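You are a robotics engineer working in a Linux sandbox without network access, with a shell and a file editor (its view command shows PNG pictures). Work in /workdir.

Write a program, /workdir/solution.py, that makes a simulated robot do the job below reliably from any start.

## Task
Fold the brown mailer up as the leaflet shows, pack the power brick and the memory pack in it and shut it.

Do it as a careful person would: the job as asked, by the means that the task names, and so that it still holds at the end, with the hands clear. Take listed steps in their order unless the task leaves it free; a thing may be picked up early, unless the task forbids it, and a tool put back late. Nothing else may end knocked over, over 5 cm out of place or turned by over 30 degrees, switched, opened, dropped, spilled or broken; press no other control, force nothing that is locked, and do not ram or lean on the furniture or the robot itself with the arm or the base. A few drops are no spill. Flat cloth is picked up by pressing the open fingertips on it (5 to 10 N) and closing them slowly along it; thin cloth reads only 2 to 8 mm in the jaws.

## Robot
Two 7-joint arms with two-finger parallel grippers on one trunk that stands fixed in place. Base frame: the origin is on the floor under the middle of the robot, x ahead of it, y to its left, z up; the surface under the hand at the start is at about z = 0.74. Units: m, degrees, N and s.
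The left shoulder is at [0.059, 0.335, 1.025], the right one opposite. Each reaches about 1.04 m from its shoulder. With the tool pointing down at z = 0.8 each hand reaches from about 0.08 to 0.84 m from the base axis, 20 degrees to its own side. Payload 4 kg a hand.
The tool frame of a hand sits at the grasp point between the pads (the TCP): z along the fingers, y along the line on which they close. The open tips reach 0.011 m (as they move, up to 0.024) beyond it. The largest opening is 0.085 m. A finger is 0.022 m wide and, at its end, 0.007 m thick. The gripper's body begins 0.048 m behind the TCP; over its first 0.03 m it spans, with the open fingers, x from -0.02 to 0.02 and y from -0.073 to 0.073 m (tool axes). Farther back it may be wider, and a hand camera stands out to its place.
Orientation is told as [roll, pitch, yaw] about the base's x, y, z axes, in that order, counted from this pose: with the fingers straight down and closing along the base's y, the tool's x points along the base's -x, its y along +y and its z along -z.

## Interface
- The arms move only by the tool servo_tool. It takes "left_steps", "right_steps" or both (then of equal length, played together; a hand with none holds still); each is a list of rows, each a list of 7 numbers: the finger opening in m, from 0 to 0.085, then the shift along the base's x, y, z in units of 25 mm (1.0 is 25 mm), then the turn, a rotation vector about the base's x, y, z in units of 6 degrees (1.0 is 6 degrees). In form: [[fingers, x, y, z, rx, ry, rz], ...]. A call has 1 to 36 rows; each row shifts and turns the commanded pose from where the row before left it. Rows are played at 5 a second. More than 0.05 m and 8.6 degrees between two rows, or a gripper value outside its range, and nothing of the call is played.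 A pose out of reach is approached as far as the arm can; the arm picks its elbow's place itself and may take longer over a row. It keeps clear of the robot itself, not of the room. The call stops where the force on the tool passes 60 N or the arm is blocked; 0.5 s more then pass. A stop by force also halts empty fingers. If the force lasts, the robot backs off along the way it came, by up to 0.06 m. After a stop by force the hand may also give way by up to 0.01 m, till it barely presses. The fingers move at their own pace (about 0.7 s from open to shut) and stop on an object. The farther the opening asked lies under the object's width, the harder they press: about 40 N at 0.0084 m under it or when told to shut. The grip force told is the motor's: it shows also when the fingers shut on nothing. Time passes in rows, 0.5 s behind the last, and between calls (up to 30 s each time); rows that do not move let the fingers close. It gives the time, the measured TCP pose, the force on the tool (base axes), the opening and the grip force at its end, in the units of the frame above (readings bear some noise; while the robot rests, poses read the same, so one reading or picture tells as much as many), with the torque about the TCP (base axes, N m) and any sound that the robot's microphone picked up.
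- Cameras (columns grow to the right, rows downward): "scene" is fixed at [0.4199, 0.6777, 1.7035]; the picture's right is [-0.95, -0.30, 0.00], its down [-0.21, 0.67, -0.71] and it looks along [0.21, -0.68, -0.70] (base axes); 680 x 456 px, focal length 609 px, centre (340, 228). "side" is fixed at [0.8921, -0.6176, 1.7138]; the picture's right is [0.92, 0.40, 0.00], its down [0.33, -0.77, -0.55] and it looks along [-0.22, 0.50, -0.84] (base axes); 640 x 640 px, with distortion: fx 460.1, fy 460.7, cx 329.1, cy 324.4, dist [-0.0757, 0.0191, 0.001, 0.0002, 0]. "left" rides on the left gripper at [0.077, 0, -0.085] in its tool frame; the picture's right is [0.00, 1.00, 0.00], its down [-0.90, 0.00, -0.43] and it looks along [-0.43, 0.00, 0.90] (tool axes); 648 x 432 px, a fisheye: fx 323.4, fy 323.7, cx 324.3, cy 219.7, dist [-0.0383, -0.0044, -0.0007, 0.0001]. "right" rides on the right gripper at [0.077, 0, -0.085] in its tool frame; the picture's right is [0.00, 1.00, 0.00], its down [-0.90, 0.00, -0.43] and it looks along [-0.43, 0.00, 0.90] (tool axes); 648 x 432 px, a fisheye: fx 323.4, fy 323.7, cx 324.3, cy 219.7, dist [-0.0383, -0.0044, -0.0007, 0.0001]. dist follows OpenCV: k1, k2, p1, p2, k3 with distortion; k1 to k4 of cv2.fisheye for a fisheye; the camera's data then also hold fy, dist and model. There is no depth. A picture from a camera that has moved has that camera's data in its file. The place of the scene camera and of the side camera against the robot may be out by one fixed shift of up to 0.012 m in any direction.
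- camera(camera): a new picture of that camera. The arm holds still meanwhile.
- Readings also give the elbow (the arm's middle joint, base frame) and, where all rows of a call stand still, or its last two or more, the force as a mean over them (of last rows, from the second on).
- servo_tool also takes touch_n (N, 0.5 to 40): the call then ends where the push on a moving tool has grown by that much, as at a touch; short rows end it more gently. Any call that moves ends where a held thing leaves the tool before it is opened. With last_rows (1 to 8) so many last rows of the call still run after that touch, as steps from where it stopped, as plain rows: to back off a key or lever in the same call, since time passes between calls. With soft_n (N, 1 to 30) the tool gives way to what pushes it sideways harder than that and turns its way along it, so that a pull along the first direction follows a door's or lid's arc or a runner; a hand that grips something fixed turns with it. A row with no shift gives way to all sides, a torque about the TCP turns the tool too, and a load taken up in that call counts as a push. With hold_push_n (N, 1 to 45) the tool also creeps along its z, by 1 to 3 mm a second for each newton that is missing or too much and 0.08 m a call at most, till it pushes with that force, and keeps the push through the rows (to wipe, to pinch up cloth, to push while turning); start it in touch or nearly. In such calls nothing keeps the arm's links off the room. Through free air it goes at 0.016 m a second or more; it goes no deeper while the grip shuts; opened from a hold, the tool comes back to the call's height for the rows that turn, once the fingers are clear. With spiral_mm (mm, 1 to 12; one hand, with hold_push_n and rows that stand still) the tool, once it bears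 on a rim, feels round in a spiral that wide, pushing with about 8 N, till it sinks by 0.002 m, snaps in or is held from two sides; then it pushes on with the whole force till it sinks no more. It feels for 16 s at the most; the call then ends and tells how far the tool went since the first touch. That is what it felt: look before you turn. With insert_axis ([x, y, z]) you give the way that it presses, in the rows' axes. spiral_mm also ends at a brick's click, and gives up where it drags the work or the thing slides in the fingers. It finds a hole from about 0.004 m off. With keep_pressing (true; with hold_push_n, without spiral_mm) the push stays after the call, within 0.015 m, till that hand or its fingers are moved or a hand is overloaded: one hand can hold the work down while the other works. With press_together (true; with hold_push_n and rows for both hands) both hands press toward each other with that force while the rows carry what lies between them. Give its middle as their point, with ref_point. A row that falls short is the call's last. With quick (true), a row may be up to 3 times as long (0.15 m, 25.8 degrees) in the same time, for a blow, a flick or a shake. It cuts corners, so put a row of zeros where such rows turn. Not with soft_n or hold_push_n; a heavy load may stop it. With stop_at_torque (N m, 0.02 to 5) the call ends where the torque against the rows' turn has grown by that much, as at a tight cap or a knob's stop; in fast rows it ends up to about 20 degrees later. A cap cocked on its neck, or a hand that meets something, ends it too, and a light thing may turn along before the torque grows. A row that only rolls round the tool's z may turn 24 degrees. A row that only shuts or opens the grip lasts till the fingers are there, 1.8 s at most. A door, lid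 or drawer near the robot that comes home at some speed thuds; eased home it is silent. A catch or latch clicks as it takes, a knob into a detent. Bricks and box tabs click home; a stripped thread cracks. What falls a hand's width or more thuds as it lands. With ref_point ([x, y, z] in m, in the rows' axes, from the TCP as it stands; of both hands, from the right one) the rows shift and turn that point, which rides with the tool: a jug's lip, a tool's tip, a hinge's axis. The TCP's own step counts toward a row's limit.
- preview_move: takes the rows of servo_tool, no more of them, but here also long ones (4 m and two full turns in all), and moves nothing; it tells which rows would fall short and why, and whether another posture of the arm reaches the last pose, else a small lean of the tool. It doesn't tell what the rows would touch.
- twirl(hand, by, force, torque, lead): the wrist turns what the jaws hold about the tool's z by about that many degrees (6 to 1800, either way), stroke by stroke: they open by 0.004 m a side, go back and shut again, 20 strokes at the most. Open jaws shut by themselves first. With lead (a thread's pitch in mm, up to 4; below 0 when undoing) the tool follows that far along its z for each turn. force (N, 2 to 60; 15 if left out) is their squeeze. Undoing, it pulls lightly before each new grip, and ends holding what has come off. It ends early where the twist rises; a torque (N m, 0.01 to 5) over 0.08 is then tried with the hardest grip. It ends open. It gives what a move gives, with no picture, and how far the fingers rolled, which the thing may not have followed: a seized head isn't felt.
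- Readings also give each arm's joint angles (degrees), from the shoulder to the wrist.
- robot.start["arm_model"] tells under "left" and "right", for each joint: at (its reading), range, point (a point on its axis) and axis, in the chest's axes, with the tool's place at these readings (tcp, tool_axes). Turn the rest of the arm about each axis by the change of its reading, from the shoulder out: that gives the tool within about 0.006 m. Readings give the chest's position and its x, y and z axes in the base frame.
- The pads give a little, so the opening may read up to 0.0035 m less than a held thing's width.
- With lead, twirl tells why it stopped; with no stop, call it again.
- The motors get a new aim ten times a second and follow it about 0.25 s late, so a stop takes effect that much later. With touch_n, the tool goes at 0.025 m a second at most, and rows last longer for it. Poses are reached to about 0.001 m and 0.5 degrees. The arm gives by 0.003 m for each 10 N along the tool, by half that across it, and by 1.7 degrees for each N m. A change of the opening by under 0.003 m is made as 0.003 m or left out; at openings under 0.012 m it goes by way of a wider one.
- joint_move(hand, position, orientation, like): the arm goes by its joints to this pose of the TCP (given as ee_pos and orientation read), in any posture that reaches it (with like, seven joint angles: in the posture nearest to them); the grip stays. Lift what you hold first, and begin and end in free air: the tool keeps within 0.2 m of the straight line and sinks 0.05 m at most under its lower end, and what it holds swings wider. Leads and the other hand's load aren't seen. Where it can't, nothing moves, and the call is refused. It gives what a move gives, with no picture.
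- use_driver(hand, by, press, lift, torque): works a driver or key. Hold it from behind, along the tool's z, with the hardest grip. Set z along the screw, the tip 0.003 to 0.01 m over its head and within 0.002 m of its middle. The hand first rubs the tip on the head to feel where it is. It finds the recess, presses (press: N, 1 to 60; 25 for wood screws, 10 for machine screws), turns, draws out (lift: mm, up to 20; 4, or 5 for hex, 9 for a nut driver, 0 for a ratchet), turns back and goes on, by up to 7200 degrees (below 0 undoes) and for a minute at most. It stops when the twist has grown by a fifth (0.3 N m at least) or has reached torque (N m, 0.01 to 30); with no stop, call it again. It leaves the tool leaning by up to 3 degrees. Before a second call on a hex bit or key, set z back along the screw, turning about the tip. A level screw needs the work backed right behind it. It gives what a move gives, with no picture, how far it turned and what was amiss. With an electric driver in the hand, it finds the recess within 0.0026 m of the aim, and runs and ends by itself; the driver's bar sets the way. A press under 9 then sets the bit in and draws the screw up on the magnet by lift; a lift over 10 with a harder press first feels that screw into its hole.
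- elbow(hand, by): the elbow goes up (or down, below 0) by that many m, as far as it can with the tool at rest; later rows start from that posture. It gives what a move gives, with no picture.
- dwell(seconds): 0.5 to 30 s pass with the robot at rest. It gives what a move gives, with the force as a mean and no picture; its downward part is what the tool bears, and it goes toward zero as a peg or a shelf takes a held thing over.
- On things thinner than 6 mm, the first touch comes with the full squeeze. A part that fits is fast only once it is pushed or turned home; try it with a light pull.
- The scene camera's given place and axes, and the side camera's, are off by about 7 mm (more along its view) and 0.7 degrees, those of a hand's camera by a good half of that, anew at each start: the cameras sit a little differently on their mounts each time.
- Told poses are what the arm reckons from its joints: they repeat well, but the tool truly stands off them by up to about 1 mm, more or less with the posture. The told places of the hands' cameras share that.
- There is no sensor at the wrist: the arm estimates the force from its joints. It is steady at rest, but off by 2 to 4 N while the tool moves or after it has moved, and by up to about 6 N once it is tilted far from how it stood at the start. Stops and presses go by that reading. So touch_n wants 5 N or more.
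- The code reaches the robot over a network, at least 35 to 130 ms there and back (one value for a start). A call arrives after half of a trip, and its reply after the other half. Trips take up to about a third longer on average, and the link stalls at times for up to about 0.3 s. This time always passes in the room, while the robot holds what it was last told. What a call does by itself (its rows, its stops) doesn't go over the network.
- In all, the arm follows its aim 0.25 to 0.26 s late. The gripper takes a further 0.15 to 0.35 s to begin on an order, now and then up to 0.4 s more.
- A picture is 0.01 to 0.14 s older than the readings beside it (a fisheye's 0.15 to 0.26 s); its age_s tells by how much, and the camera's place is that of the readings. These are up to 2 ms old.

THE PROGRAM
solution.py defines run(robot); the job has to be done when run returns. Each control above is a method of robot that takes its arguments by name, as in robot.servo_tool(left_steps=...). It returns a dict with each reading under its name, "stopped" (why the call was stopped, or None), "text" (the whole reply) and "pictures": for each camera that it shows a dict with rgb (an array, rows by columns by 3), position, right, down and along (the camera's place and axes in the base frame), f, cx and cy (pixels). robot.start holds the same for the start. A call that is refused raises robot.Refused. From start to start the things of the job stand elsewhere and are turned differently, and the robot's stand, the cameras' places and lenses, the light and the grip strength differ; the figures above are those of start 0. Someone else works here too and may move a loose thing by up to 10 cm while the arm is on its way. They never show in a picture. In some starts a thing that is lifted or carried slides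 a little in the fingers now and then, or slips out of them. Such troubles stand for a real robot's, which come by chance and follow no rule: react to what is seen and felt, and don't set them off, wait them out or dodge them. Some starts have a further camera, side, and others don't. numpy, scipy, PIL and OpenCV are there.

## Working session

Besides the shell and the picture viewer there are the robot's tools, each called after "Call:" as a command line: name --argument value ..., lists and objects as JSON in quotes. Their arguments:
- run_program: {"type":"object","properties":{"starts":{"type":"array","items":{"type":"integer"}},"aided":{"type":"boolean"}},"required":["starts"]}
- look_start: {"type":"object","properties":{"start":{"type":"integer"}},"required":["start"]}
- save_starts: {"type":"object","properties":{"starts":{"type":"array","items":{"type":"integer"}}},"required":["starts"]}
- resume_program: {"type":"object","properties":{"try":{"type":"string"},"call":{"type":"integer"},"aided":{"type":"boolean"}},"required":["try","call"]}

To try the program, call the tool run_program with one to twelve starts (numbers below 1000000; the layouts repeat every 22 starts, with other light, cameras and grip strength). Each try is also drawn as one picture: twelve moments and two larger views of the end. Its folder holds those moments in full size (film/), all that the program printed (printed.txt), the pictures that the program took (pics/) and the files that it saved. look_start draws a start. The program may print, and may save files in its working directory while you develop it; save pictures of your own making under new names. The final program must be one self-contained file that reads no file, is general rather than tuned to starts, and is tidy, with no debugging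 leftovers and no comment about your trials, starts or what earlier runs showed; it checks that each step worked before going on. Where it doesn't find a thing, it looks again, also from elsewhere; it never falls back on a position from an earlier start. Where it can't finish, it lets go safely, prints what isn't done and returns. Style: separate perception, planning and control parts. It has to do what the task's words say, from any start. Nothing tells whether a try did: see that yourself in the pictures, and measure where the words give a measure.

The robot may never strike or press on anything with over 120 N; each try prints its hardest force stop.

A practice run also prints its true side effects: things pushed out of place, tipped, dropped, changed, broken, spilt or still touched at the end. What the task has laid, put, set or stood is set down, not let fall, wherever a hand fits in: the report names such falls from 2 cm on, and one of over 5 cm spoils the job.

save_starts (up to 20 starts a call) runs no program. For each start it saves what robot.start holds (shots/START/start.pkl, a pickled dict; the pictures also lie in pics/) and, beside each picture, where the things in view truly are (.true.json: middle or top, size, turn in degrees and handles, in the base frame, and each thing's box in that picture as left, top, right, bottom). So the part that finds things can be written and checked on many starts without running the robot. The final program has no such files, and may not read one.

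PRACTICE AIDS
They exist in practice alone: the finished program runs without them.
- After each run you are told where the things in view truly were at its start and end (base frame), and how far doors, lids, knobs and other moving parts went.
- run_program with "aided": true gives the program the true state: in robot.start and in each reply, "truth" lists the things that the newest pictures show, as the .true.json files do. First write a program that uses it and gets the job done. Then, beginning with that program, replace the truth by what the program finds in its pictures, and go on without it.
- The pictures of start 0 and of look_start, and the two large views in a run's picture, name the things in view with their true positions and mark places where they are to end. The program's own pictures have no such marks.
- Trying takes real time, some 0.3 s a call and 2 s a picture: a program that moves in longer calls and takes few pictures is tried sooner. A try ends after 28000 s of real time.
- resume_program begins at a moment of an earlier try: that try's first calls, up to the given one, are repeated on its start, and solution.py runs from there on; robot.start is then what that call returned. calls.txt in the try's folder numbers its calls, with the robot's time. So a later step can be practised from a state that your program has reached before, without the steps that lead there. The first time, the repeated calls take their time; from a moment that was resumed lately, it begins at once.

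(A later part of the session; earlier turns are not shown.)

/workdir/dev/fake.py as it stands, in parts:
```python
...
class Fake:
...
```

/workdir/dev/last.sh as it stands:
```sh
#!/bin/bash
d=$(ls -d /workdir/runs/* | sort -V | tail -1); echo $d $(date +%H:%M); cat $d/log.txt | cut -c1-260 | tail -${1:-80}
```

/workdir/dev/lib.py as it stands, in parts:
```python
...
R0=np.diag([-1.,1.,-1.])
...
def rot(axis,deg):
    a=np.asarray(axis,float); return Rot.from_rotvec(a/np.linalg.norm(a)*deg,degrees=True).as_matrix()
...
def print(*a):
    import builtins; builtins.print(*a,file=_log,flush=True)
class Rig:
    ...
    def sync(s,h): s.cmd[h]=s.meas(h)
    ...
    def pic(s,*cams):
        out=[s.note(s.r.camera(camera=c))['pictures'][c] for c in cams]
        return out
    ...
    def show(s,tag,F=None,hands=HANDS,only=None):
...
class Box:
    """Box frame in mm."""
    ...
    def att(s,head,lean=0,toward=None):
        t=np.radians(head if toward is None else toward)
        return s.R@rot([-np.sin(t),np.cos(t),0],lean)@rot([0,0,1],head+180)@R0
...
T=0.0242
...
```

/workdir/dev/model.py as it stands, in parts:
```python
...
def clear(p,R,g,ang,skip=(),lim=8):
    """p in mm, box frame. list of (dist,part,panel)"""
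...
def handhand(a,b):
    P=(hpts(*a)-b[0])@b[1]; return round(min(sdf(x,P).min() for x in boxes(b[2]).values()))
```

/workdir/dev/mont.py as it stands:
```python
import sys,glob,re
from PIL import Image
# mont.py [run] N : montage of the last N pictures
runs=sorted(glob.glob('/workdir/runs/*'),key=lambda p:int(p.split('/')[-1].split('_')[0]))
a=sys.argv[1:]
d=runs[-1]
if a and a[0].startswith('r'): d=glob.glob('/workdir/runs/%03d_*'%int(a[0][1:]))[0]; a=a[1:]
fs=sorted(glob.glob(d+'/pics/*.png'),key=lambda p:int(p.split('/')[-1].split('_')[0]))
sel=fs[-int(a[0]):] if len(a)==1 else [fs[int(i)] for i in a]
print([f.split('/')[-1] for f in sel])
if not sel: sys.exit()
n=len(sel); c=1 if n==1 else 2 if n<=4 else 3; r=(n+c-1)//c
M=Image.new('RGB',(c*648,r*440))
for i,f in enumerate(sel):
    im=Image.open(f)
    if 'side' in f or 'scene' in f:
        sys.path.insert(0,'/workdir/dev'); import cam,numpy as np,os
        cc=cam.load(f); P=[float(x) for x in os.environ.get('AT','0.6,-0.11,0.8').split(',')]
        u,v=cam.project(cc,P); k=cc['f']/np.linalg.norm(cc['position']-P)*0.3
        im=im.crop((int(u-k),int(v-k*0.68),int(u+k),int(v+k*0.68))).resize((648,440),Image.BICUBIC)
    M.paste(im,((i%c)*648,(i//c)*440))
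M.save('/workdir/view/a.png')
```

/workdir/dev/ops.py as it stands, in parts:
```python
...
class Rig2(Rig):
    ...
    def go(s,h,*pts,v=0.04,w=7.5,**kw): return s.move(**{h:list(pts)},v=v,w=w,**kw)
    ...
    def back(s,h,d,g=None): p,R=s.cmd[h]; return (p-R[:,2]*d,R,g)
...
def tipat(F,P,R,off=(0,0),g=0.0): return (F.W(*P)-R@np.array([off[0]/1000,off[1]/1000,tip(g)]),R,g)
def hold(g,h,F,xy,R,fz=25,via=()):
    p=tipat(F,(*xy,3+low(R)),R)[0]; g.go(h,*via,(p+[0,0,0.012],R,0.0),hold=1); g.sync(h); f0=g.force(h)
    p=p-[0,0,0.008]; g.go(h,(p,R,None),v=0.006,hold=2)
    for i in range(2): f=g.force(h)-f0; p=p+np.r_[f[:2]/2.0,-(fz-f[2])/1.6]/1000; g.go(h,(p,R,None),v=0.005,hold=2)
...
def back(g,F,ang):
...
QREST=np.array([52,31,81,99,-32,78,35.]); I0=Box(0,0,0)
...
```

```bash
cd /workdir; dev/last.sh; AT=0.55,0.04,0.8 python dev/mont.py 4;  tail -3 $(ls -d runs/* | sort -V | tail -1)/calls.txt
```

```text
/workdir/runs/032_start0 02:06
[7] 179s ear over: R(72.0,26.9,44.8) f(-0,-1,2) g0 M(0,0,1;-90,0) BW=70 FW=78 RBE=148
[9] 183s ear free: R(223.6,24.5,103.0) f(-2,0,1) g0 M(0,0,1;-90,0) BW=70 FW=78 RBE=86
[12] 198s ear over: R(71.3,-33.7,49.5) f(0,1,1) g0 M(0,0,1;-90,0) BW=70 FW=73 RBE=86 RFE=149
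[14] 203s ear free: R(199.8,-30.5,124.3) f(-1,-1,2) g0 M(0,0,1;-90,0) BW=70 FW=72 RBE=86 RFE=87
   posture right [29.9, 17.0, 39.7, 98.8, -11.8, 68.5, 12.9] [51.3, 29.8, 78.3, 99.2, -30.0, 76.4, 33.0]
[24] 236s ear over: L(-72.2,28.6,48.2) f(-1,-2,2) g0 M(-1,0,1;-90,0) BW=69 FW=72 LBE=149 RBE=86 RFE=87
[26] 241s ear free: L(-224.6,26.2,106.4) f(-1,1,0) g0 M(-1,0,1;-90,0) BW=69 FW=72 LBE=87 RBE=86 RFE=87
[29] 254s ear over: L(-70.9,-32.7,51.4) f(0,1,0) g0 M(-1,0,1;-90,0) BW=69 FW=74 LBE=87 LFE=148 RBE=86 RFE=87
[31] 258s ear free: L(-199.7,-29.8,126.2) f(1,0,1) g0 M(-1,0,1;-90,0) BW=69 FW=72 LBE=87 LFE=86 RBE=86 RFE=87
   posture left [38.0, 19.1, 51.2, 98.8, -15.5, 69.6, 17.0] [51.6, 29.7, 78.7, 99.4, -30.2, 76.1, 33.2]
[35] 268s ears: L(-290.9,-89.6,259.8) f(1,-2,-1) g0 R(370.7,-89.9,261.3) f(-0,1,1) g0 M(0,0,1;-90,0) FW=72 LBE=87 LFE=86 RFE=87
[39] 276s taken: L(0.6,-68.6,43.0) f(2,-1,0) g3 R(370.6,-89.9,261.4) f(-1,-2,-0) g0 M(0,0,2;-90,0) BW=68 FW=80 LBE=87 LFE=86 RBE=86 RFE=87
[40] 281s tilt: L(-5.3,-69.2,71.5) f(1,-2,-0) g3 R(301.9,-1.0,66.8) f(-2,-1,2) g0 M(-0,-1,23;-90,10) BW=68 FW=73 LBE=86 LFE=86 LOW=4 RBE=86 RFE=87
[44] 287s lowered: L(0.5,-83.4,124.7) f(2,0,-2) g45 R(250.3,0.3,23.9) f(-0,0,1) g0 M(-2,0,5;-90,2) BW=68 FW=78 LBE=86 LFE=86 RBE=86 RFE=87 RIW=3 ROW=5 RWT=4
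[48] 294s held: L(7.4,-5.4,27.6) f(1,-0,25) g0 R(250.4,-0.0,24.3) f(-1,1,0) g0 M(-2,0,1;-90,0) BW=68 FW=78 LBE=86 LFE=86 RBE=86 RFE=87 RIW=4 ROW=8 RWT=4
[50] 302s up: L(7.4,-5.4,27.6) f(1,-0,25) g0 R(127.1,0.6,127.1) f(0,-1,1) g0 M(-2,0,1;-90,0) BW=68 FW=78 LBE=86 LFE=86 RBE=88 RFE=88 RIW=6 ROW=86 RWT=6
[54] 309s free: L(7.6,-5.5,158.6) f(1,1,-1) g0 R(267.5,0.4,112.3) f(-2,-0,1) g0 M(-2,0,1;-90,0) BW=68 FW=78 LBE=86 LFE=86 RBE=86 RFE=87 ROW=46
[59] 322s taken: L(-288.7,-89.2,260.5) f(1,-1,-0) g0 R(-0.3,-68.6,42.4) f(-0,-1,1) g3 M(-2,0,2;-90,0) BW=68 FW=80 LBE=86 LFE=86 RBE=86 RFE=87 ROW=46
[60] 326s tilt: L(-300.0,0.3,66.3) f(0,-0,2) g0 R(7.9,-68.5,60.8) f(-1,1,0) g3 M(0,0,19;-90,9) BW=68 FW=78 LBE=86 LFE=86 RBE=86 RFE=87 ROW=46
[64] 332s lowered: L(-249.8,-0.1,24.3) f(-1,0,1) g0 R(0.3,-83.3,124.7) f(-0,1,-1) g45 M(1,1,7;-90,3) BW=68 FW=78 LBE=86 LFE=86 LIW=2 LOW=3 LWT=2 RBE=86 RFE=87 ROW=45
[68] 339s held: L(-249.8,-0.3,24.6) f(-1,0,1) g0 R(-6.8,-4.7,27.7) f(-1,-0,26) g0 M(1,1,1;-90,0) BW=68 FW=78 LBE=86 LFE=86 LIW=4 LOW=9 LWT=4 RBE=86 RFE=87 ROW=45
[70] 347s up: L(-126.6,-0.3,127.5) f(-2,0,2) g0 R(-6.8,-4.7,27.7) f(-1,0,26) g0 M(1,1,1;-90,0) BW=68 FW=78 LBE=88 LFE=89 LIW=6 LOW=86 LWT=6 RBE=86 RFE=86 ROW=45
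[74] 354s free: L(-266.6,0.4,113.2) f(0,-0,1) g0 R(-6.9,-4.7,157.8) f(-1,-1,-1) g0 M(1,1,1;-90,0) BW=68 FW=78 LBE=87 LFE=86 LOW=46 RBE=86 RFE=86
[76] 358s sides: L(-289.5,-89.4,260.4) f(1,1,-1) g0 R(370.1,-90.1,260.0) f(-2,0,-0) g0 M(1,1,1;-90,0) FW=78 LBE=87 LFE=86 LOW=46 RFE=86 ROW=45
['123_side.png', '141_side.png', '163_side.png', '169_side.png']
129 354.1 s servo_tool
130 357.7 s servo_tool
131 357.8 s camera
```

View /workdir/view/a.png

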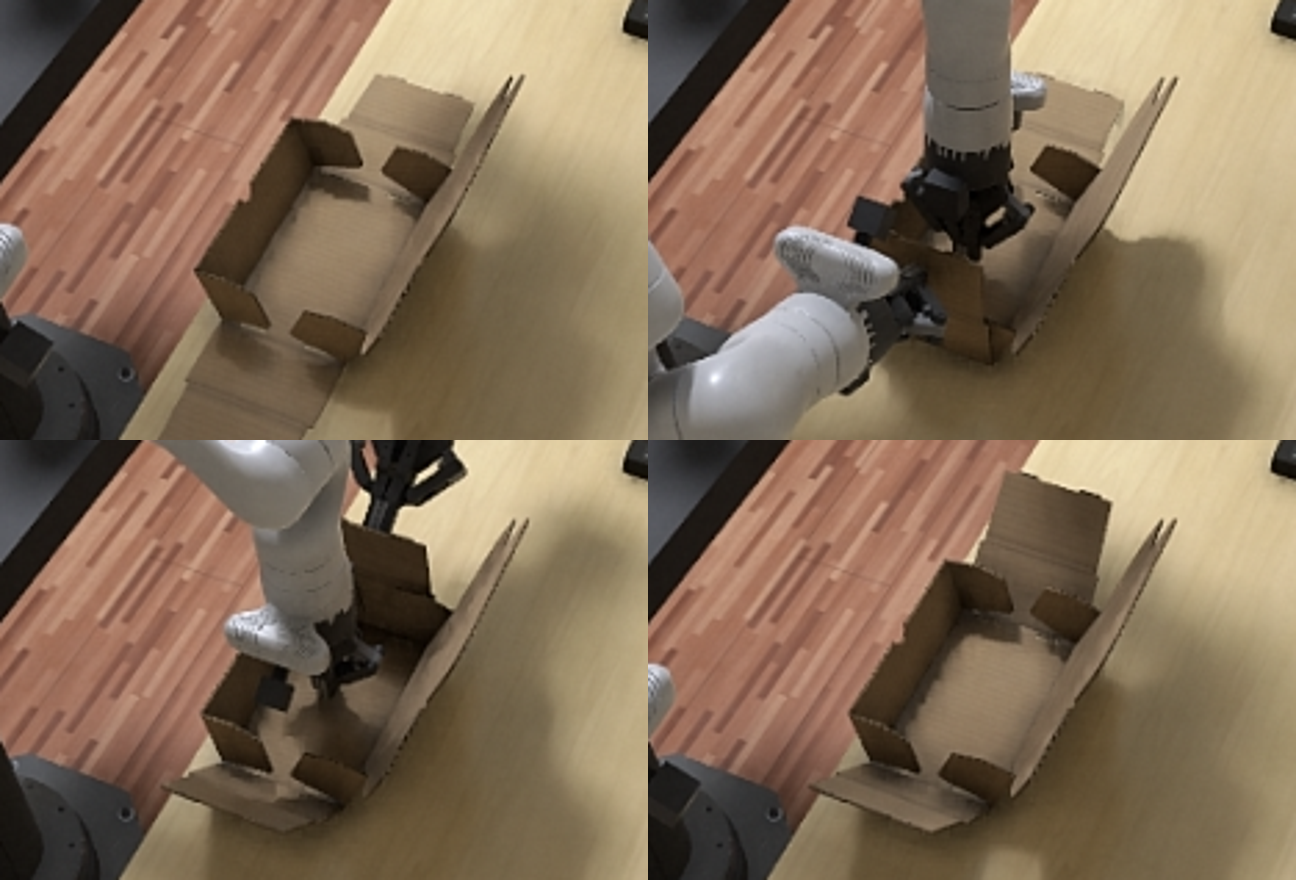

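```bash
cd /workdir; cat >> dev/ops.py <<'EOF'
def jaws(F,s,x,z,w,lean=0,y=0,back=28):
    """inner fingertip's inner edge at (x,z) of the side s; opening w (mm)"""
    R=F.R@rot([1,0,0],back)@rot([0,1,0],s*lean)@rot([0,0,1],270)@R0
    u=F.R.T@R[:,1]; u=u*np.sign(u[0])*s
    return tipat(F,np.array([s*x,y,z+11*np.sin(np.radians(back))])+u*w/2,R,g=w/1000)
def roll_path(F,s,W=56):
    out=[]
    for t in np.linspace(40,90,6):
        a=np.radians(t); r=np.interp(t,(40,90),(134,124)); L=np.interp(t,(40,90),(30,20))
        out.append((f'o{t:.0f}',jaws(F,s,103.3+r*np.cos(a)+1.4+7+np.interp(t,(40,60,90),(10,3,0)),1.4+r*np.sin(a),W,L)))
    for t in np.linspace(0,90,7)[1:]:
        a=np.radians(t); r=np.interp(t,(0,90),(55,52))
        out.append((f't{t:.0f}',jaws(F,s,103.3-r*np.sin(a)+1.4*np.cos(a)+7,69.4+r*np.cos(a)+1.4*np.sin(a),W,np.interp(t,(0,60),(20,0)))))
    for t in np.linspace(0,84,8)[1:]:
        a=np.radians(t); r=np.interp(t,(0,45,90),(38,40,38)); x=96.3-r*np.cos(a)-1.4*np.sin(a); z=69.4-r*np.sin(a)+1.4*np.cos(a)
        out.append((f'i{t:.0f}',jaws(F,s,x,z,min(W,np.interp(t,(0,60),(114,105.5))-x))))
    return out
EOF
cat > /tmp/t.py <<'EOF'
import sys; sys.path.insert(0,'/workdir/dev')
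import ops,lib; from ops import *; from fake import Fake; from builtins import print
ops.print=lib.print=lambda *a:None
F=Box(0,0,0,0)
def chk(w,ang,skip=(),lim=10): return M.clear(w[0]*1000,w[1],w[2]*1000,ang,skip,lim)
RH=F.att(180); hp=tipat(F,(-55,-8,3),RH)
for n,w in roll_path(F,1):
    t=float(n[1:]); ang={'front':90,'back':90,'bearR':90,'fearR':90,'bearL':90,'fearL':90,'outerL':45,'outerR':t if n[0]=='o' else 90,'topR':{'o':0,'t':t,'i':90}[n[0]],'innerR':t if n[0]=='i' else 0}
    print(n,np.round(w[0]*1000),round(w[2]*1000),chk(w,ang),M.handhand((w[0]*1000,w[1],w[2]*1000),(hp[0]*1000,RH,0)))
print(chk(hp,ang))
r=Fake(q=QREST); g=Rig2(r); F=Box(0.55,0.04,-90); g.go('right',*[w for n,w in roll_path(F,1)]); print(g.last['right_joint angles'])
EOF
python /tmp/t.py
```

```text
o40 [259.  -2.  96.] 56 [(5, 'pad', 'innerR')] 215
o50 [237.  -2. 112.] 56 [(1, 'pad', 'innerR')] 192
o60 [214.  -3. 124.] 56 [(-2, 'pad', 'innerR')] 166
o70 [191.  -3. 133.] 56 [(-2, 'pad', 'innerR')] 142
o80 [168.  -4. 138.] 56 [(0, 'pad', 'innerR')] 118
o90 [145.  -4. 139.] 56 [(0, 'pad', 'innerR')] 93
t15 [130.  -6. 138.] 56 [(1, 'pad', 'innerR')] 73
t30 [116.  -7. 135.] 56 [(1, 'pad', 'innerR')] 53
t45 [103.  -8. 129.] 56 [(1, 'pad', 'innerR')] 35
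t60 [ 93.  -9. 120.] 56 [(0, 'pad', 'innerR')] 21
t75 [ 88.  -9. 107.] 56 [(0, 'pad', 'innerR')] 16
t90 [86. -9. 94.] 56 [(0, 'pad', 'innerR'), (10, 'pad', 'outerR'), (10, 'pad', 'topR')] 14
i12 [ 85. -10.  86.] 54 [(0, 'pad', 'innerR'), (8, 'pad', 'outerR'), (8, 'pad', 'topR')] 13
i24 [ 85. -10.  79.] 51 [(0, 'pad', 'innerR'), (6, 'pad', 'outerR'), (6, 'pad', 'topR'), (9, 'pad', 'fearR')] 14
i36 [ 86. -10.  72.] 45 [(0, 'pad', 'innerR'), (4, 'pad', 'outerR'), (4, 'pad', 'topR'), (8, 'pad', 'bearR'), (8, 'pad', 'fearR')] 15
i48 [ 88. -11.  66.] 39 [(0, 'pad', 'innerR'), (2, 'dist', 'outerR'), (3, 'pad', 'topR'), (6, 'pad', 'bearR'), (6, 'pad', 'fearR')] 18
i60 [ 90. -11.  62.] 30 [(0, 'pad', 'innerR'), (1, 'dist', 'outerR'), (1, 'pad', 'topR'), (4, 'pad', 'bearR'), (4, 'pad', 'fearR')] 22
i72 [ 94. -11.  59.] 23 [(0, 'pad', 'innerR'), (1, 'dist', 'outerR'), (1, 'dist', 'topR'), (4, 'pad', 'bearR'), (4, 'pad', 'fearR')] 26
i84 [ 98. -11.  58.] 15 [(0, 'pad', 'innerR'), (1, 'dist', 'topR'), (1, 'link', 'outerR'), (3, 'link', 'fearR'), (4, 'pad', 'bearR')] 31
[(0, 'pad', 'base'), (5, 'knuck', 'lid'), (5, 'link', 'front')]
[np.float64(71.6), np.float64(50.1), np.float64(50.5), np.float64(110.9), np.float64(-68.4), np.float64(19.7), np.float64(22.0)]
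```

```bash
cd /workdir; cat > solution.py <<'EOF'
import sys; sys.path.insert(0,'/workdir/dev')
from ops import *
from lib import print
def run(robot):
    g=Rig2(robot); g.g['right']=g.g['left']=0.0; F=Box(0.551,0.039,-90); h='right'; o='left'; s=1
    RH=F.att(180); hold(g,o,F,(-55,-8),RH,via=[tipat(F,(-55,-8,130),RH)])
    P=roll_path(F,s); p,R,w=P[0][1]
    g.go(h,(p+F.R@[0.03,0,0.06],R,w),(p+F.R@[0.015,0,0],R,w),hold=1); g.sync(h)
    for n,w in P:
        r=g.go(h,w,v=0.008,hold=1); g.show(n,F,[h])
        if n in('o90','t45','t90','i48','i84'): g.pic('side')
        if r['stopped']: return
    g.go(h,(None,None,0.0),hold=4); g.show('shut',F); g.pic('side')
    g.go(h,(None,None,0.03),hold=4); g.go(h,g.back(h,0.08)); g.show('open',F); g.pic('side')
EOF
```

```text
(no output)
```

Call:
resume_program --try "032_start0" --call 130 --aided true

```text
start 0: the program crashed; ended at 383 s after 17 calls; force stops 0; side effects: mailer is still touched; mailer right inner is still touched; picture: runs/033_start0/film.png
truly, at the start (base frame, m): brown mailer middle [0.594, -0.115, 0.741], turned -87.0 degrees; power brick middle [0.768, 0.203, 0.752], turned 158.0 degrees; brown mailer inside top [0.598, -0.114, 0.743], turned -87.0 degrees; memory pack middle [0.815, -0.488, 0.749], turned 138.0 degrees; brown mailer right inner wall middle [0.604, -0.326, 0.741], turned to 0.0 degrees (shut 90.0, open 0.0); brown mailer right wall top middle [0.602, -0.289, 0.741], turned to 0.0 degrees (shut 90.0, open 0.0); brown mailer right front ear middle [0.506, -0.246, 0.741], turned to -0.0 degrees (shut 90.0, open 0.0); brown mailer right outer wall middle [0.6, -0.252, 0.741], turned to 0.0 degrees (shut 90.0, open 0.0); brown mailer right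 back ear middle [0.694, -0.238, 0.741], turned to 0.0 degrees (shut 90.0, open 0.0); brown mailer front wall middle [0.499, -0.119, 0.741], turned to 0.0 degrees (shut 90.0, open 0.0); brown mailer right lid wing middle [0.789, -0.223, 0.741], turned to 0.0 degrees (shut 90.0, open 0.0)
truly, at the end (base frame, m): brown mailer middle [0.551, 0.039, 0.741], turned -90.0 degrees; power brick middle [0.761, 0.471, 0.752], turned -180.0 degrees; brown mailer inside top [0.555, 0.039, 0.743], turned -90.0 degrees; memory pack middle [0.815, -0.488, 0.749], turned 138.0 degrees; brown mailer right inner wall middle [0.551, -0.087, 0.847], turned to 2.8 degrees (shut 90.0, open 0.0); brown mailer left front ear middle [0.509, 0.141, 0.779], turned to 85.9 degrees (shut 90.0, open 0.0); brown mailer right wall top middle [0.551, -0.082, 0.811], turned to 3.1 degrees (shut 90.0, open 0.0); brown mailer left outer wall middle [0.551, 0.166, 0.766], turned to 46.0 degrees (shut 90.0, open 0.0); brown mailer left back ear middle [0.599, 0.14, 0.782], turned to 86.6 degrees (shut 90.0, open 0.0); brown mailer front wall middle [0.482, 0.039, 0.775], turned to 78.0 degrees (shut 90.0, open 0.0); brown mailer right outer wall middle [0.551, -0.073, 0.775], turned to 76.1 degrees (shut 90.0, open 0.0); brown mailer right front ear middle [0.51, -0.063, 0.779], turned to 86.5 degrees (shut 90.0, open 0.0); brown mailer back wall middle [0.625, 0.039, 0.773], turned to 68.2 degrees (shut 90.0, open 0.0); brown mailer left wall top middle [0.551, 0.192, 0.793], turned to 1.3 degrees (shut 90.0, open 0.0); brown mailer right back ear middle [0.599, -0.063, 0.782], turned to 85.8 degrees (shut 90.0, open 0.0); brown mailer right lid wing middle [0.66, -0.079, 0.861], turned to 0.0 degrees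 (shut 90.0, open 0.0)
truly, parts that move: brown mailer right inner wall turns from 90 (shut) to 0 (open) degrees: 0 at the start, 0 to 5.5 on the way, 2.8 at the end; brown mailer right wall top turns from 90 (shut) to 0 (open) degrees: 0 at the start, 0 to 6.1 on the way, 3.1 at the end; brown mailer right front ear turns from 90 (shut) to 0 (open) degrees: -0 at the start, -0.6 to 149.1 on the way, 86.5 at the end; brown mailer right outer wall turns from 90 (shut) to 0 (open) degrees: 0 at the start, 0 to 86 on the way, 76.1 at the end; brown mailer right back ear turns from 90 (shut) to 0 (open) degrees: 0 at the start, -1.1 to 147.8 on the way, 85.8 at the end; brown mailer front wall turns from 90 (shut) to 0 (open) degrees: 0 at the start, 0 to 79.9 on the way, 78 at the end; brown mailer right lid wing turns from 90 (shut) to 0 (open) degrees: 0 at the start, 0 to 0.1 on the way, 0 at the end; brown mailer left inner wall turns from 90 (shut) to 0 (open) degrees: -0 at the start, -0 to 5.8 on the way, 1.3 at the end
Traceback (most recent call last):
  File "solution.py", line 10, in run
    r=g.go(h,w,v=0.008,hold=1); g.show(n,F,[h])
  File "/workdir/dev/ops.py", line 42, in go
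    def go(s,h,*pts,v=0.04,w=7.5,**kw): return s.move(**{h:list(pts)},v=v,w=w,**kw)
                                               ~~~~~~^^^^^^^^^^^^^^^^^^^^^^^^^^^^^^
  File "/workdir/dev/lib.py", line 66, in move
    r=s._move(left,right,v,w,hold,**kw)
  File "/workdir/dev/ops.py", line 35, in _move
    if short and s.strict: raise RuntimeError('short')
                           ^^^^^^^^^^^^^^^^^^^^^^^^^^^
RuntimeError: short
```

```bash
cd /workdir; dev/last.sh | sed 's/ LBE=8. LFE=8. LOW=4.//'; AT=0.55,-0.02,0.8 python dev/mont.py 6;  tail -3 $(ls -d runs/* | sort -V | tail -1)/calls.txt
```

```text
/workdir/runs/033_start0 02:14
[6] 370s o40: R(258.5,-1.6,95.7) f(0,-1,-0) g56 M(0,0,1;-90,0) BW=68 FW=78 RFE=86 ROW=45
[7] 372s o50: R(236.7,-1.6,112.0) f(-0,-0,0) g56 M(0,0,1;-90,0) BW=68 FW=78 RBE=86 RFE=86 ROW=45
[8] 374s o60: R(213.3,-2.2,125.6) f(3,-2,3) g57 M(0,0,1;-90,0) BW=68 FW=78 RFE=86 RIW=2 ROW=52 RWT=2
[9] 375s o70: R(191.7,-2.0,134.6) f(-0,0,2) g58 M(0,0,1;-90,0) BW=68 FW=78 RFE=86 RIW=3 ROW=58 RWT=3
[10] 376s o80: R(167.1,-3.6,138.3) f(1,-0,1) g56 M(0,0,1;-90,0) BW=68 FW=78 RBE=86 RFE=86 ROW=54
[11] 378s o90: R(144.0,-4.1,138.8) f(1,-0,0) g56 M(0,0,1;-90,0) BW=68 FW=78 RBE=86 RFE=86 RIW=2 ROW=62 RWT=2
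[13] 379s t15: R(129.7,-5.1,137.8) f(0,1,1) g56 M(0,0,1;-90,0) BW=68 FW=78 RBE=86 RFE=86 RIW=2 ROW=67 RWT=2
[14] 380s t30: R(114.8,-6.3,135.2) f(0,-1,2) g56 M(0,0,1;-90,0) BW=68 FW=78 RBE=86 RFE=86 RIW=2 ROW=72 RWT=3
[15] 382s t45: R(102.7,-7.7,128.3) f(-1,-0,2) g56 M(0,0,1;-90,0) BW=68 FW=78 RBE=86 RFE=86 RIW=3 ROW=76 RWT=3
   !  right hand out of reach, approached as far as the arm can: row 1 (row 1: the arm would meet the other arm; short by 0.006 m and 2.0 degrees)
   joints [62.5, 72.9, 78.1, 89.3, -73.0, 78.3, -66.8] [69.8, 39.6, 52.3, 111.2, -59.0, 23.7, 20.4]
['182_side.png', '186_side.png']
145 381.7 s servo_tool
146 381.8 s camera
147 382.6 s servo_tool
```

View /workdir/view/a.png

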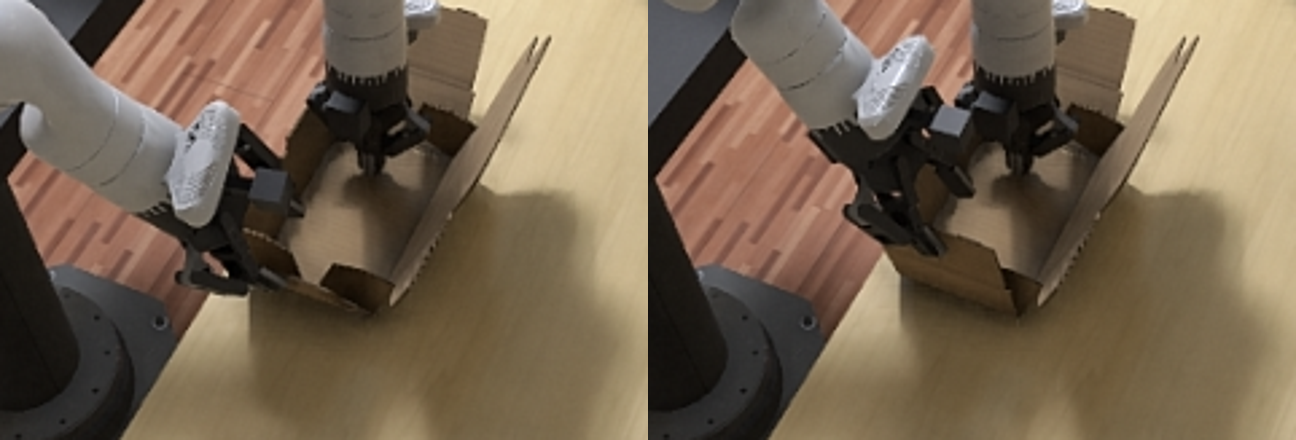

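```bash
cd /workdir; python - <<'EOF'
s=open('dev/ops.py').read()
s=s.replace("r=np.interp(t,(40,90),(134,124)); L=np.interp(t,(40,90),(30,20))","r=np.interp(t,(30,90),(126,120)); L=np.interp(t,(30,90),(40,22))").replace("for t in np.linspace(40,90,6):","for t in np.linspace(30,90,6):").replace("np.interp(t,(40,60,90),(10,3,0))","np.interp(t,(30,60,90),(12,4,0))")
s=s.replace("r=np.interp(t,(0,90),(55,52))","r=np.interp(t,(0,90),(52,50))").replace("np.interp(t,(0,60),(20,0))","np.interp(t,(0,60),(22,8))").replace("(114,105.5))-x))))","(114,105.5))-x),np.interp(t,(0,50),(8,0)))))")
open('dev/ops.py','w').write(s)
EOF
sed -i 's/(-55,-8/(-74,-8/g' solution.py /tmp/t.py; python /tmp/t.py
```

```text
o30 [267.   1.  67.] 56 [(0, 'pad', 'innerR')] 247
o42 [248.   0.  90.] 56 [(-2, 'pad', 'innerR')] 225
o54 [224.  -1. 108.] 56 [(-2, 'pad', 'innerR')] 201
o66 [199.  -2. 122.] 56 [(-1, 'pad', 'innerR')] 174
o78 [172.  -3. 130.] 56 [(0, 'pad', 'innerR')] 144
o90 [145.  -4. 134.] 56 [(1, 'pad', 'innerR')] 114
t15 [131.  -5. 134.] 56 [(2, 'pad', 'innerR')] 96
t30 [118.  -6. 130.] 56 [(1, 'pad', 'innerR')] 79
t45 [107.  -7. 124.] 56 [(1, 'pad', 'innerR')] 63
t60 [ 98.  -7. 115.] 56 [(1, 'pad', 'innerR')] 51
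t75 [ 93.  -7. 103.] 56 [(1, 'pad', 'innerR')] 46
t90 [91. -7. 90.] 56 [(0, 'pad', 'innerR')] 44
i12 [87. -8. 83.] 54 [(0, 'pad', 'innerR'), (7, 'pad', 'outerR'), (7, 'pad', 'topR')] 39
i24 [87. -9. 77.] 51 [(0, 'pad', 'innerR'), (6, 'pad', 'outerR'), (6, 'pad', 'topR'), (9, 'pad', 'fearR'), (10, 'pad', 'bearR')] 37
i36 [ 87. -10.  71.] 45 [(0, 'pad', 'innerR'), (4, 'pad', 'outerR'), (5, 'pad', 'topR'), (7, 'pad', 'bearR'), (8, 'pad', 'fearR')] 37
i48 [ 88. -11.  66.] 39 [(0, 'pad', 'innerR'), (2, 'pad', 'outerR'), (3, 'pad', 'topR'), (6, 'pad', 'bearR'), (6, 'pad', 'fearR')] 37
i60 [ 90. -11.  62.] 30 [(0, 'pad', 'innerR'), (1, 'dist', 'outerR'), (1, 'pad', 'topR'), (4, 'pad', 'bearR'), (4, 'pad', 'fearR')] 41
i72 [ 94. -11.  59.] 23 [(0, 'pad', 'innerR'), (1, 'dist', 'outerR'), (1, 'dist', 'topR'), (4, 'pad', 'bearR'), (4, 'pad', 'fearR')] 45
i84 [ 98. -11.  58.] 15 [(0, 'pad', 'innerR'), (1, 'dist', 'topR'), (1, 'link', 'outerR'), (3, 'link', 'fearR'), (4, 'pad', 'bearR')] 50
[(0, 'pad', 'base'), (5, 'knuck', 'lid'), (5, 'knuck', 'wingL'), (5, 'link', 'bearL'), (5, 'link', 'fearL'), (5, 'link', 'front')]
[np.float64(72.0), np.float64(50.5), np.float64(51.3), np.float64(110.9), np.float64(-69.4), np.float64(20.3), np.float64(22.8)]
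```

Call:
resume_program --try "032_start0" --call 130 --aided true

```text
start 0: the program crashed; ended at 409 s after 32 calls; force stops 0; side effects: mailer is still touched; mailer right side is still touched; mailer right inner is still touched; picture: runs/034_start0/film.png
truly, at the start (base frame, m): brown mailer middle [0.594, -0.115, 0.741], turned -87.0 degrees; power brick middle [0.768, 0.203, 0.752], turned 158.0 degrees; brown mailer inside top [0.598, -0.114, 0.743], turned -87.0 degrees; memory pack middle [0.815, -0.488, 0.749], turned 138.0 degrees; brown mailer right inner wall middle [0.604, -0.326, 0.741], turned to 0.0 degrees (shut 90.0, open 0.0); brown mailer right wall top middle [0.602, -0.289, 0.741], turned to 0.0 degrees (shut 90.0, open 0.0); brown mailer right front ear middle [0.506, -0.246, 0.741], turned to -0.0 degrees (shut 90.0, open 0.0); brown mailer right outer wall middle [0.6, -0.252, 0.741], turned to 0.0 degrees (shut 90.0, open 0.0); brown mailer right back ear middle [0.694, -0.238, 0.741], turned to 0.0 degrees (shut 90.0, open 0.0); brown mailer front wall middle [0.499, -0.119, 0.741], turned to 0.0 degrees (shut 90.0, open 0.0); brown mailer right lid wing middle [0.789, -0.223, 0.741], turned to 0.0 degrees (shut 90.0, open 0.0)
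truly, at the end (base frame, m): brown mailer middle [0.551, 0.039, 0.741], turned -90.0 degrees; power brick middle [0.761, 0.471, 0.752], turned -180.0 degrees; brown mailer inside top [0.555, 0.039, 0.743], turned -90.0 degrees; memory pack middle [0.815, -0.488, 0.749], turned 138.0 degrees; brown mailer right wall top middle [0.551, -0.064, 0.813], turned to 20.4 degrees (shut 90.0, open 0.0); brown mailer right inner wall middle [0.551, -0.034, 0.799], turned to 101.2 degrees (shut 90.0, open 0.0); brown mailer left front ear middle [0.509, 0.141, 0.779], turned to 85.9 degrees (shut 90.0, open 0.0); brown mailer right outer wall middle [0.551, -0.065, 0.776], turned to 89.2 degrees (shut 90.0, open 0.0); brown mailer right front ear middle [0.509, -0.062, 0.779], turned to 89.3 degrees (shut 90.0, open 0.0); brown mailer left outer wall middle [0.551, 0.166, 0.766], turned to 45.8 degrees (shut 90.0, open 0.0); brown mailer left back ear middle [0.598, 0.14, 0.782], turned to 86.6 degrees (shut 90.0, open 0.0); brown mailer right back ear middle [0.598, -0.061, 0.782], turned to 89.2 degrees (shut 90.0, open 0.0); brown mailer left wall top middle [0.551, 0.192, 0.793], turned to 1.3 degrees (shut 90.0, open 0.0); brown mailer front wall middle [0.482, 0.039, 0.774], turned to 77.2 degrees (shut 90.0, open 0.0); brown mailer back wall middle [0.624, 0.039, 0.774], turned to 69.7 degrees (shut 90.0, open 0.0); brown mailer left inner wall middle [0.551, 0.216, 0.82], turned to 1.3 degrees (shut 90.0, open 0.0)
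truly, parts that move: brown mailer right inner wall turns from 90 (shut) to 0 (open) degrees: 0 at the start, 0 to 108.2 on the way, 101.2 at the end; brown mailer right wall top turns from 90 (shut) to 0 (open) degrees: 0 at the start, 0 to 52.2 on the way, 20.4 at the end; brown mailer right front ear turns from 90 (shut) to 0 (open) degrees: -0 at the start, -0 to 109.3 on the way, 89.3 at the end; brown mailer right outer wall turns from 90 (shut) to 0 (open) degrees: 0 at the start, 0 to 94 on the way, 89.2 at the end; brown mailer right back ear turns from 90 (shut) to 0 (open) degrees: 0 at the start, 0 to 105.5 on the way, 89.2 at the end; brown mailer front wall turns from 90 (shut) to 0 (open) degrees: 0 at the start, 0 to 78 on the way, 77.2 at the end; brown mailer right lid wing turns from 90 (shut) to 0 (open) degrees: 0 at the start, 0 to 0 on the way, 0 at the end; brown mailer left inner wall turns from 90 (shut) to 0 (open) degrees: 1.4 at the start, 1.3 to 1.4 on the way, 1.3 at the end
Traceback (most recent call last):
  File "solution.py", line 14, in run
    g.go(h,(None,None,0.03),hold=4); g.go(h,g.back(h,0.08)); g.show('open',F); g.pic('side')
    ~~~~^^^^^^^^^^^^^^^^^^^^^^^^^^^
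  File "/workdir/dev/ops.py", line 42, in go
    def go(s,h,*pts,v=0.04,w=7.5,**kw): return s.move(**{h:list(pts)},v=v,w=w,**kw)
                                               ~~~~~~^^^^^^^^^^^^^^^^^^^^^^^^^^^^^^
  File "/workdir/dev/lib.py", line 66, in move
    r=s._move(left,right,v,w,hold,**kw)
  File "/workdir/dev/ops.py", line 35, in _move
    if short and s.strict: raise RuntimeError('short')
                           ^^^^^^^^^^^^^^^^^^^^^^^^^^^
RuntimeError: short
```

```bash
cd /workdir; dev/last.sh | sed 's/ LBE=8. LFE=8. LOW=4.//'; AT=0.55,-0.02,0.8 python dev/mont.py 6;  tail -3 $(ls -d runs/* | sort -V | tail -1)/calls.txt
```

```text
/workdir/runs/034_start0 02:17
[6] 370s o30: R(268.1,1.5,67.3) f(0,-0,1) g56 M(0,0,1;-90,0) BW=68 FW=78 ROW=45
[7] 372s o42: R(247.8,0.5,90.4) f(0,-1,1) g56 M(0,0,1;-90,0) BW=68 FW=78 RFE=86 ROW=45
[8] 374s o54: R(226.2,-1.2,109.9) f(3,-1,4) g56 M(0,0,1;-90,0) BW=68 FW=78 RBE=86 RFE=86 ROW=53
[9] 375s o66: R(200.0,-1.9,125.6) f(2,-2,8) g56 M(0,0,1;-90,0) BW=68 FW=78 RBE=86 RFE=86 RIW=8 ROW=59 RWT=8
[10] 377s o78: R(173.0,-3.2,133.9) f(2,1,5) g56 M(0,0,1;-90,0) BW=68 FW=78 RFE=86 RIW=14 ROW=64 RWT=15
[11] 378s o90: R(145.6,-4.4,134.0) f(-1,0,2) g56 M(0,0,1;-90,0) BW=68 FW=78 RBE=86 RFE=87 RIW=6 ROW=82 RWT=12
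[13] 380s t15: R(131.7,-5.2,133.9) f(0,0,1) g56 M(0,0,1;-90,0) BW=68 FW=78 RBE=89 RFE=89 RIW=4 ROW=89 RWT=11
[14] 381s t30: R(118.4,-5.8,131.4) f(0,-1,1) g56 M(0,0,1;-90,0) BW=68 FW=78 RBE=95 RFE=97 RIW=8 ROW=92 RWT=16
[15] 382s t45: R(107.2,-7.3,125.1) f(0,-1,2) g56 M(0,0,1;-90,0) BW=68 FW=78 RBE=100 RFE=108 RIW=13 ROW=94 RWT=22
   !  the right forearm leant on something, up to 5 N
[17] 384s t60: R(98.7,-7.8,116.7) f(1,-1,3) g56 M(0,0,1;-90,0) BW=68 FW=78 RBE=102 RFE=107 RIW=14 ROW=94 RWT=38
   !  the right forearm leant on something, up to 6 N
[18] 385s t75: R(93.1,-7.6,104.6) f(0,-1,5) g56 M(0,0,1;-90,0) BW=68 FW=78 RBE=106 RFE=105 RIW=16 ROW=93 RWT=52
[19] 386s t90: R(91.2,-7.8,92.4) f(-2,1,5) g56 M(0,0,1;-90,0) BW=68 FW=78 RBE=104 RFE=106 RIW=43 ROW=93 RWT=45
[21] 389s i12: R(87.5,-8.4,86.2) f(-1,-1,6) g54 M(0,0,1;-90,0) BW=68 FW=78 RBE=104 RFE=109 RIW=63 ROW=94 RWT=37
[22] 392s i24: R(85.5,-8.7,81.7) f(0,0,9) g52 M(0,0,1;-90,0) BW=68 FW=77 RBE=100 RFE=105 RIW=81 ROW=93 RWT=29
[23] 396s i36: R(83.7,-8.4,78.9) f(-3,2,13) g48 M(0,0,1;-90,0) BW=68 FW=77 RBE=92 RFE=91 RIW=94 ROW=90 RWT=24
[24] 401s i48: R(85.1,-9.5,78.8) f(1,-1,21) g44 M(0,0,1;-90,0) BW=68 FW=77 RBE=91 RFE=90 RIW=104 ROW=90 RWT=18
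[26] 402s i60: R(87.1,-11.6,81.5) f(2,-6,32) g34 M(0,0,1;-90,0) BW=69 FW=77 RBE=94 RFE=97 RIW=104 ROW=92 RWT=16
[27] 403s i72: R(88.1,-11.5,81.7) f(-1,-4,35) g34 M(0,0,1;-90,0) BW=69 FW=77 RBE=92 RFE=92 RIW=106 ROW=91 RWT=15
[28] 404s i84: R(89.8,-11.7,81.8) f(-6,-5,37) g33 M(0,0,1;-90,0) BW=69 FW=77 RBE=89 RFE=90 RIW=108 ROW=90 RWT=15
[30] 406s shut: L(-73.8,-8.4,26.4) f(2,1,22) g0 R(89.8,-11.7,81.7) f(-6,-5,37) g33 M(0,0,1;-90,0) BW=69 FW=77 RBE=89 RFE=90 RIW=108 ROW=90 RWT=15
   !  right hand out of reach, approached as far as the arm can: row 1 (row 1: the arm can't take that pose from this posture; short by 0.0 m and 4.0 degrees)
   joints [61.3, 72.6, 78.2, 90.9, -72.8, 78.0, -64.1] [-2.5, 64.0, -72.1, 110.1, 101.5, 70.2, -112.0]
['183_side.png', '187_side.png', '191_side.png', '197_side.png', '201_side.png', '203_side.png']
160 405.5 s servo_tool
161 405.6 s camera
162 408.9 s servo_tool
```

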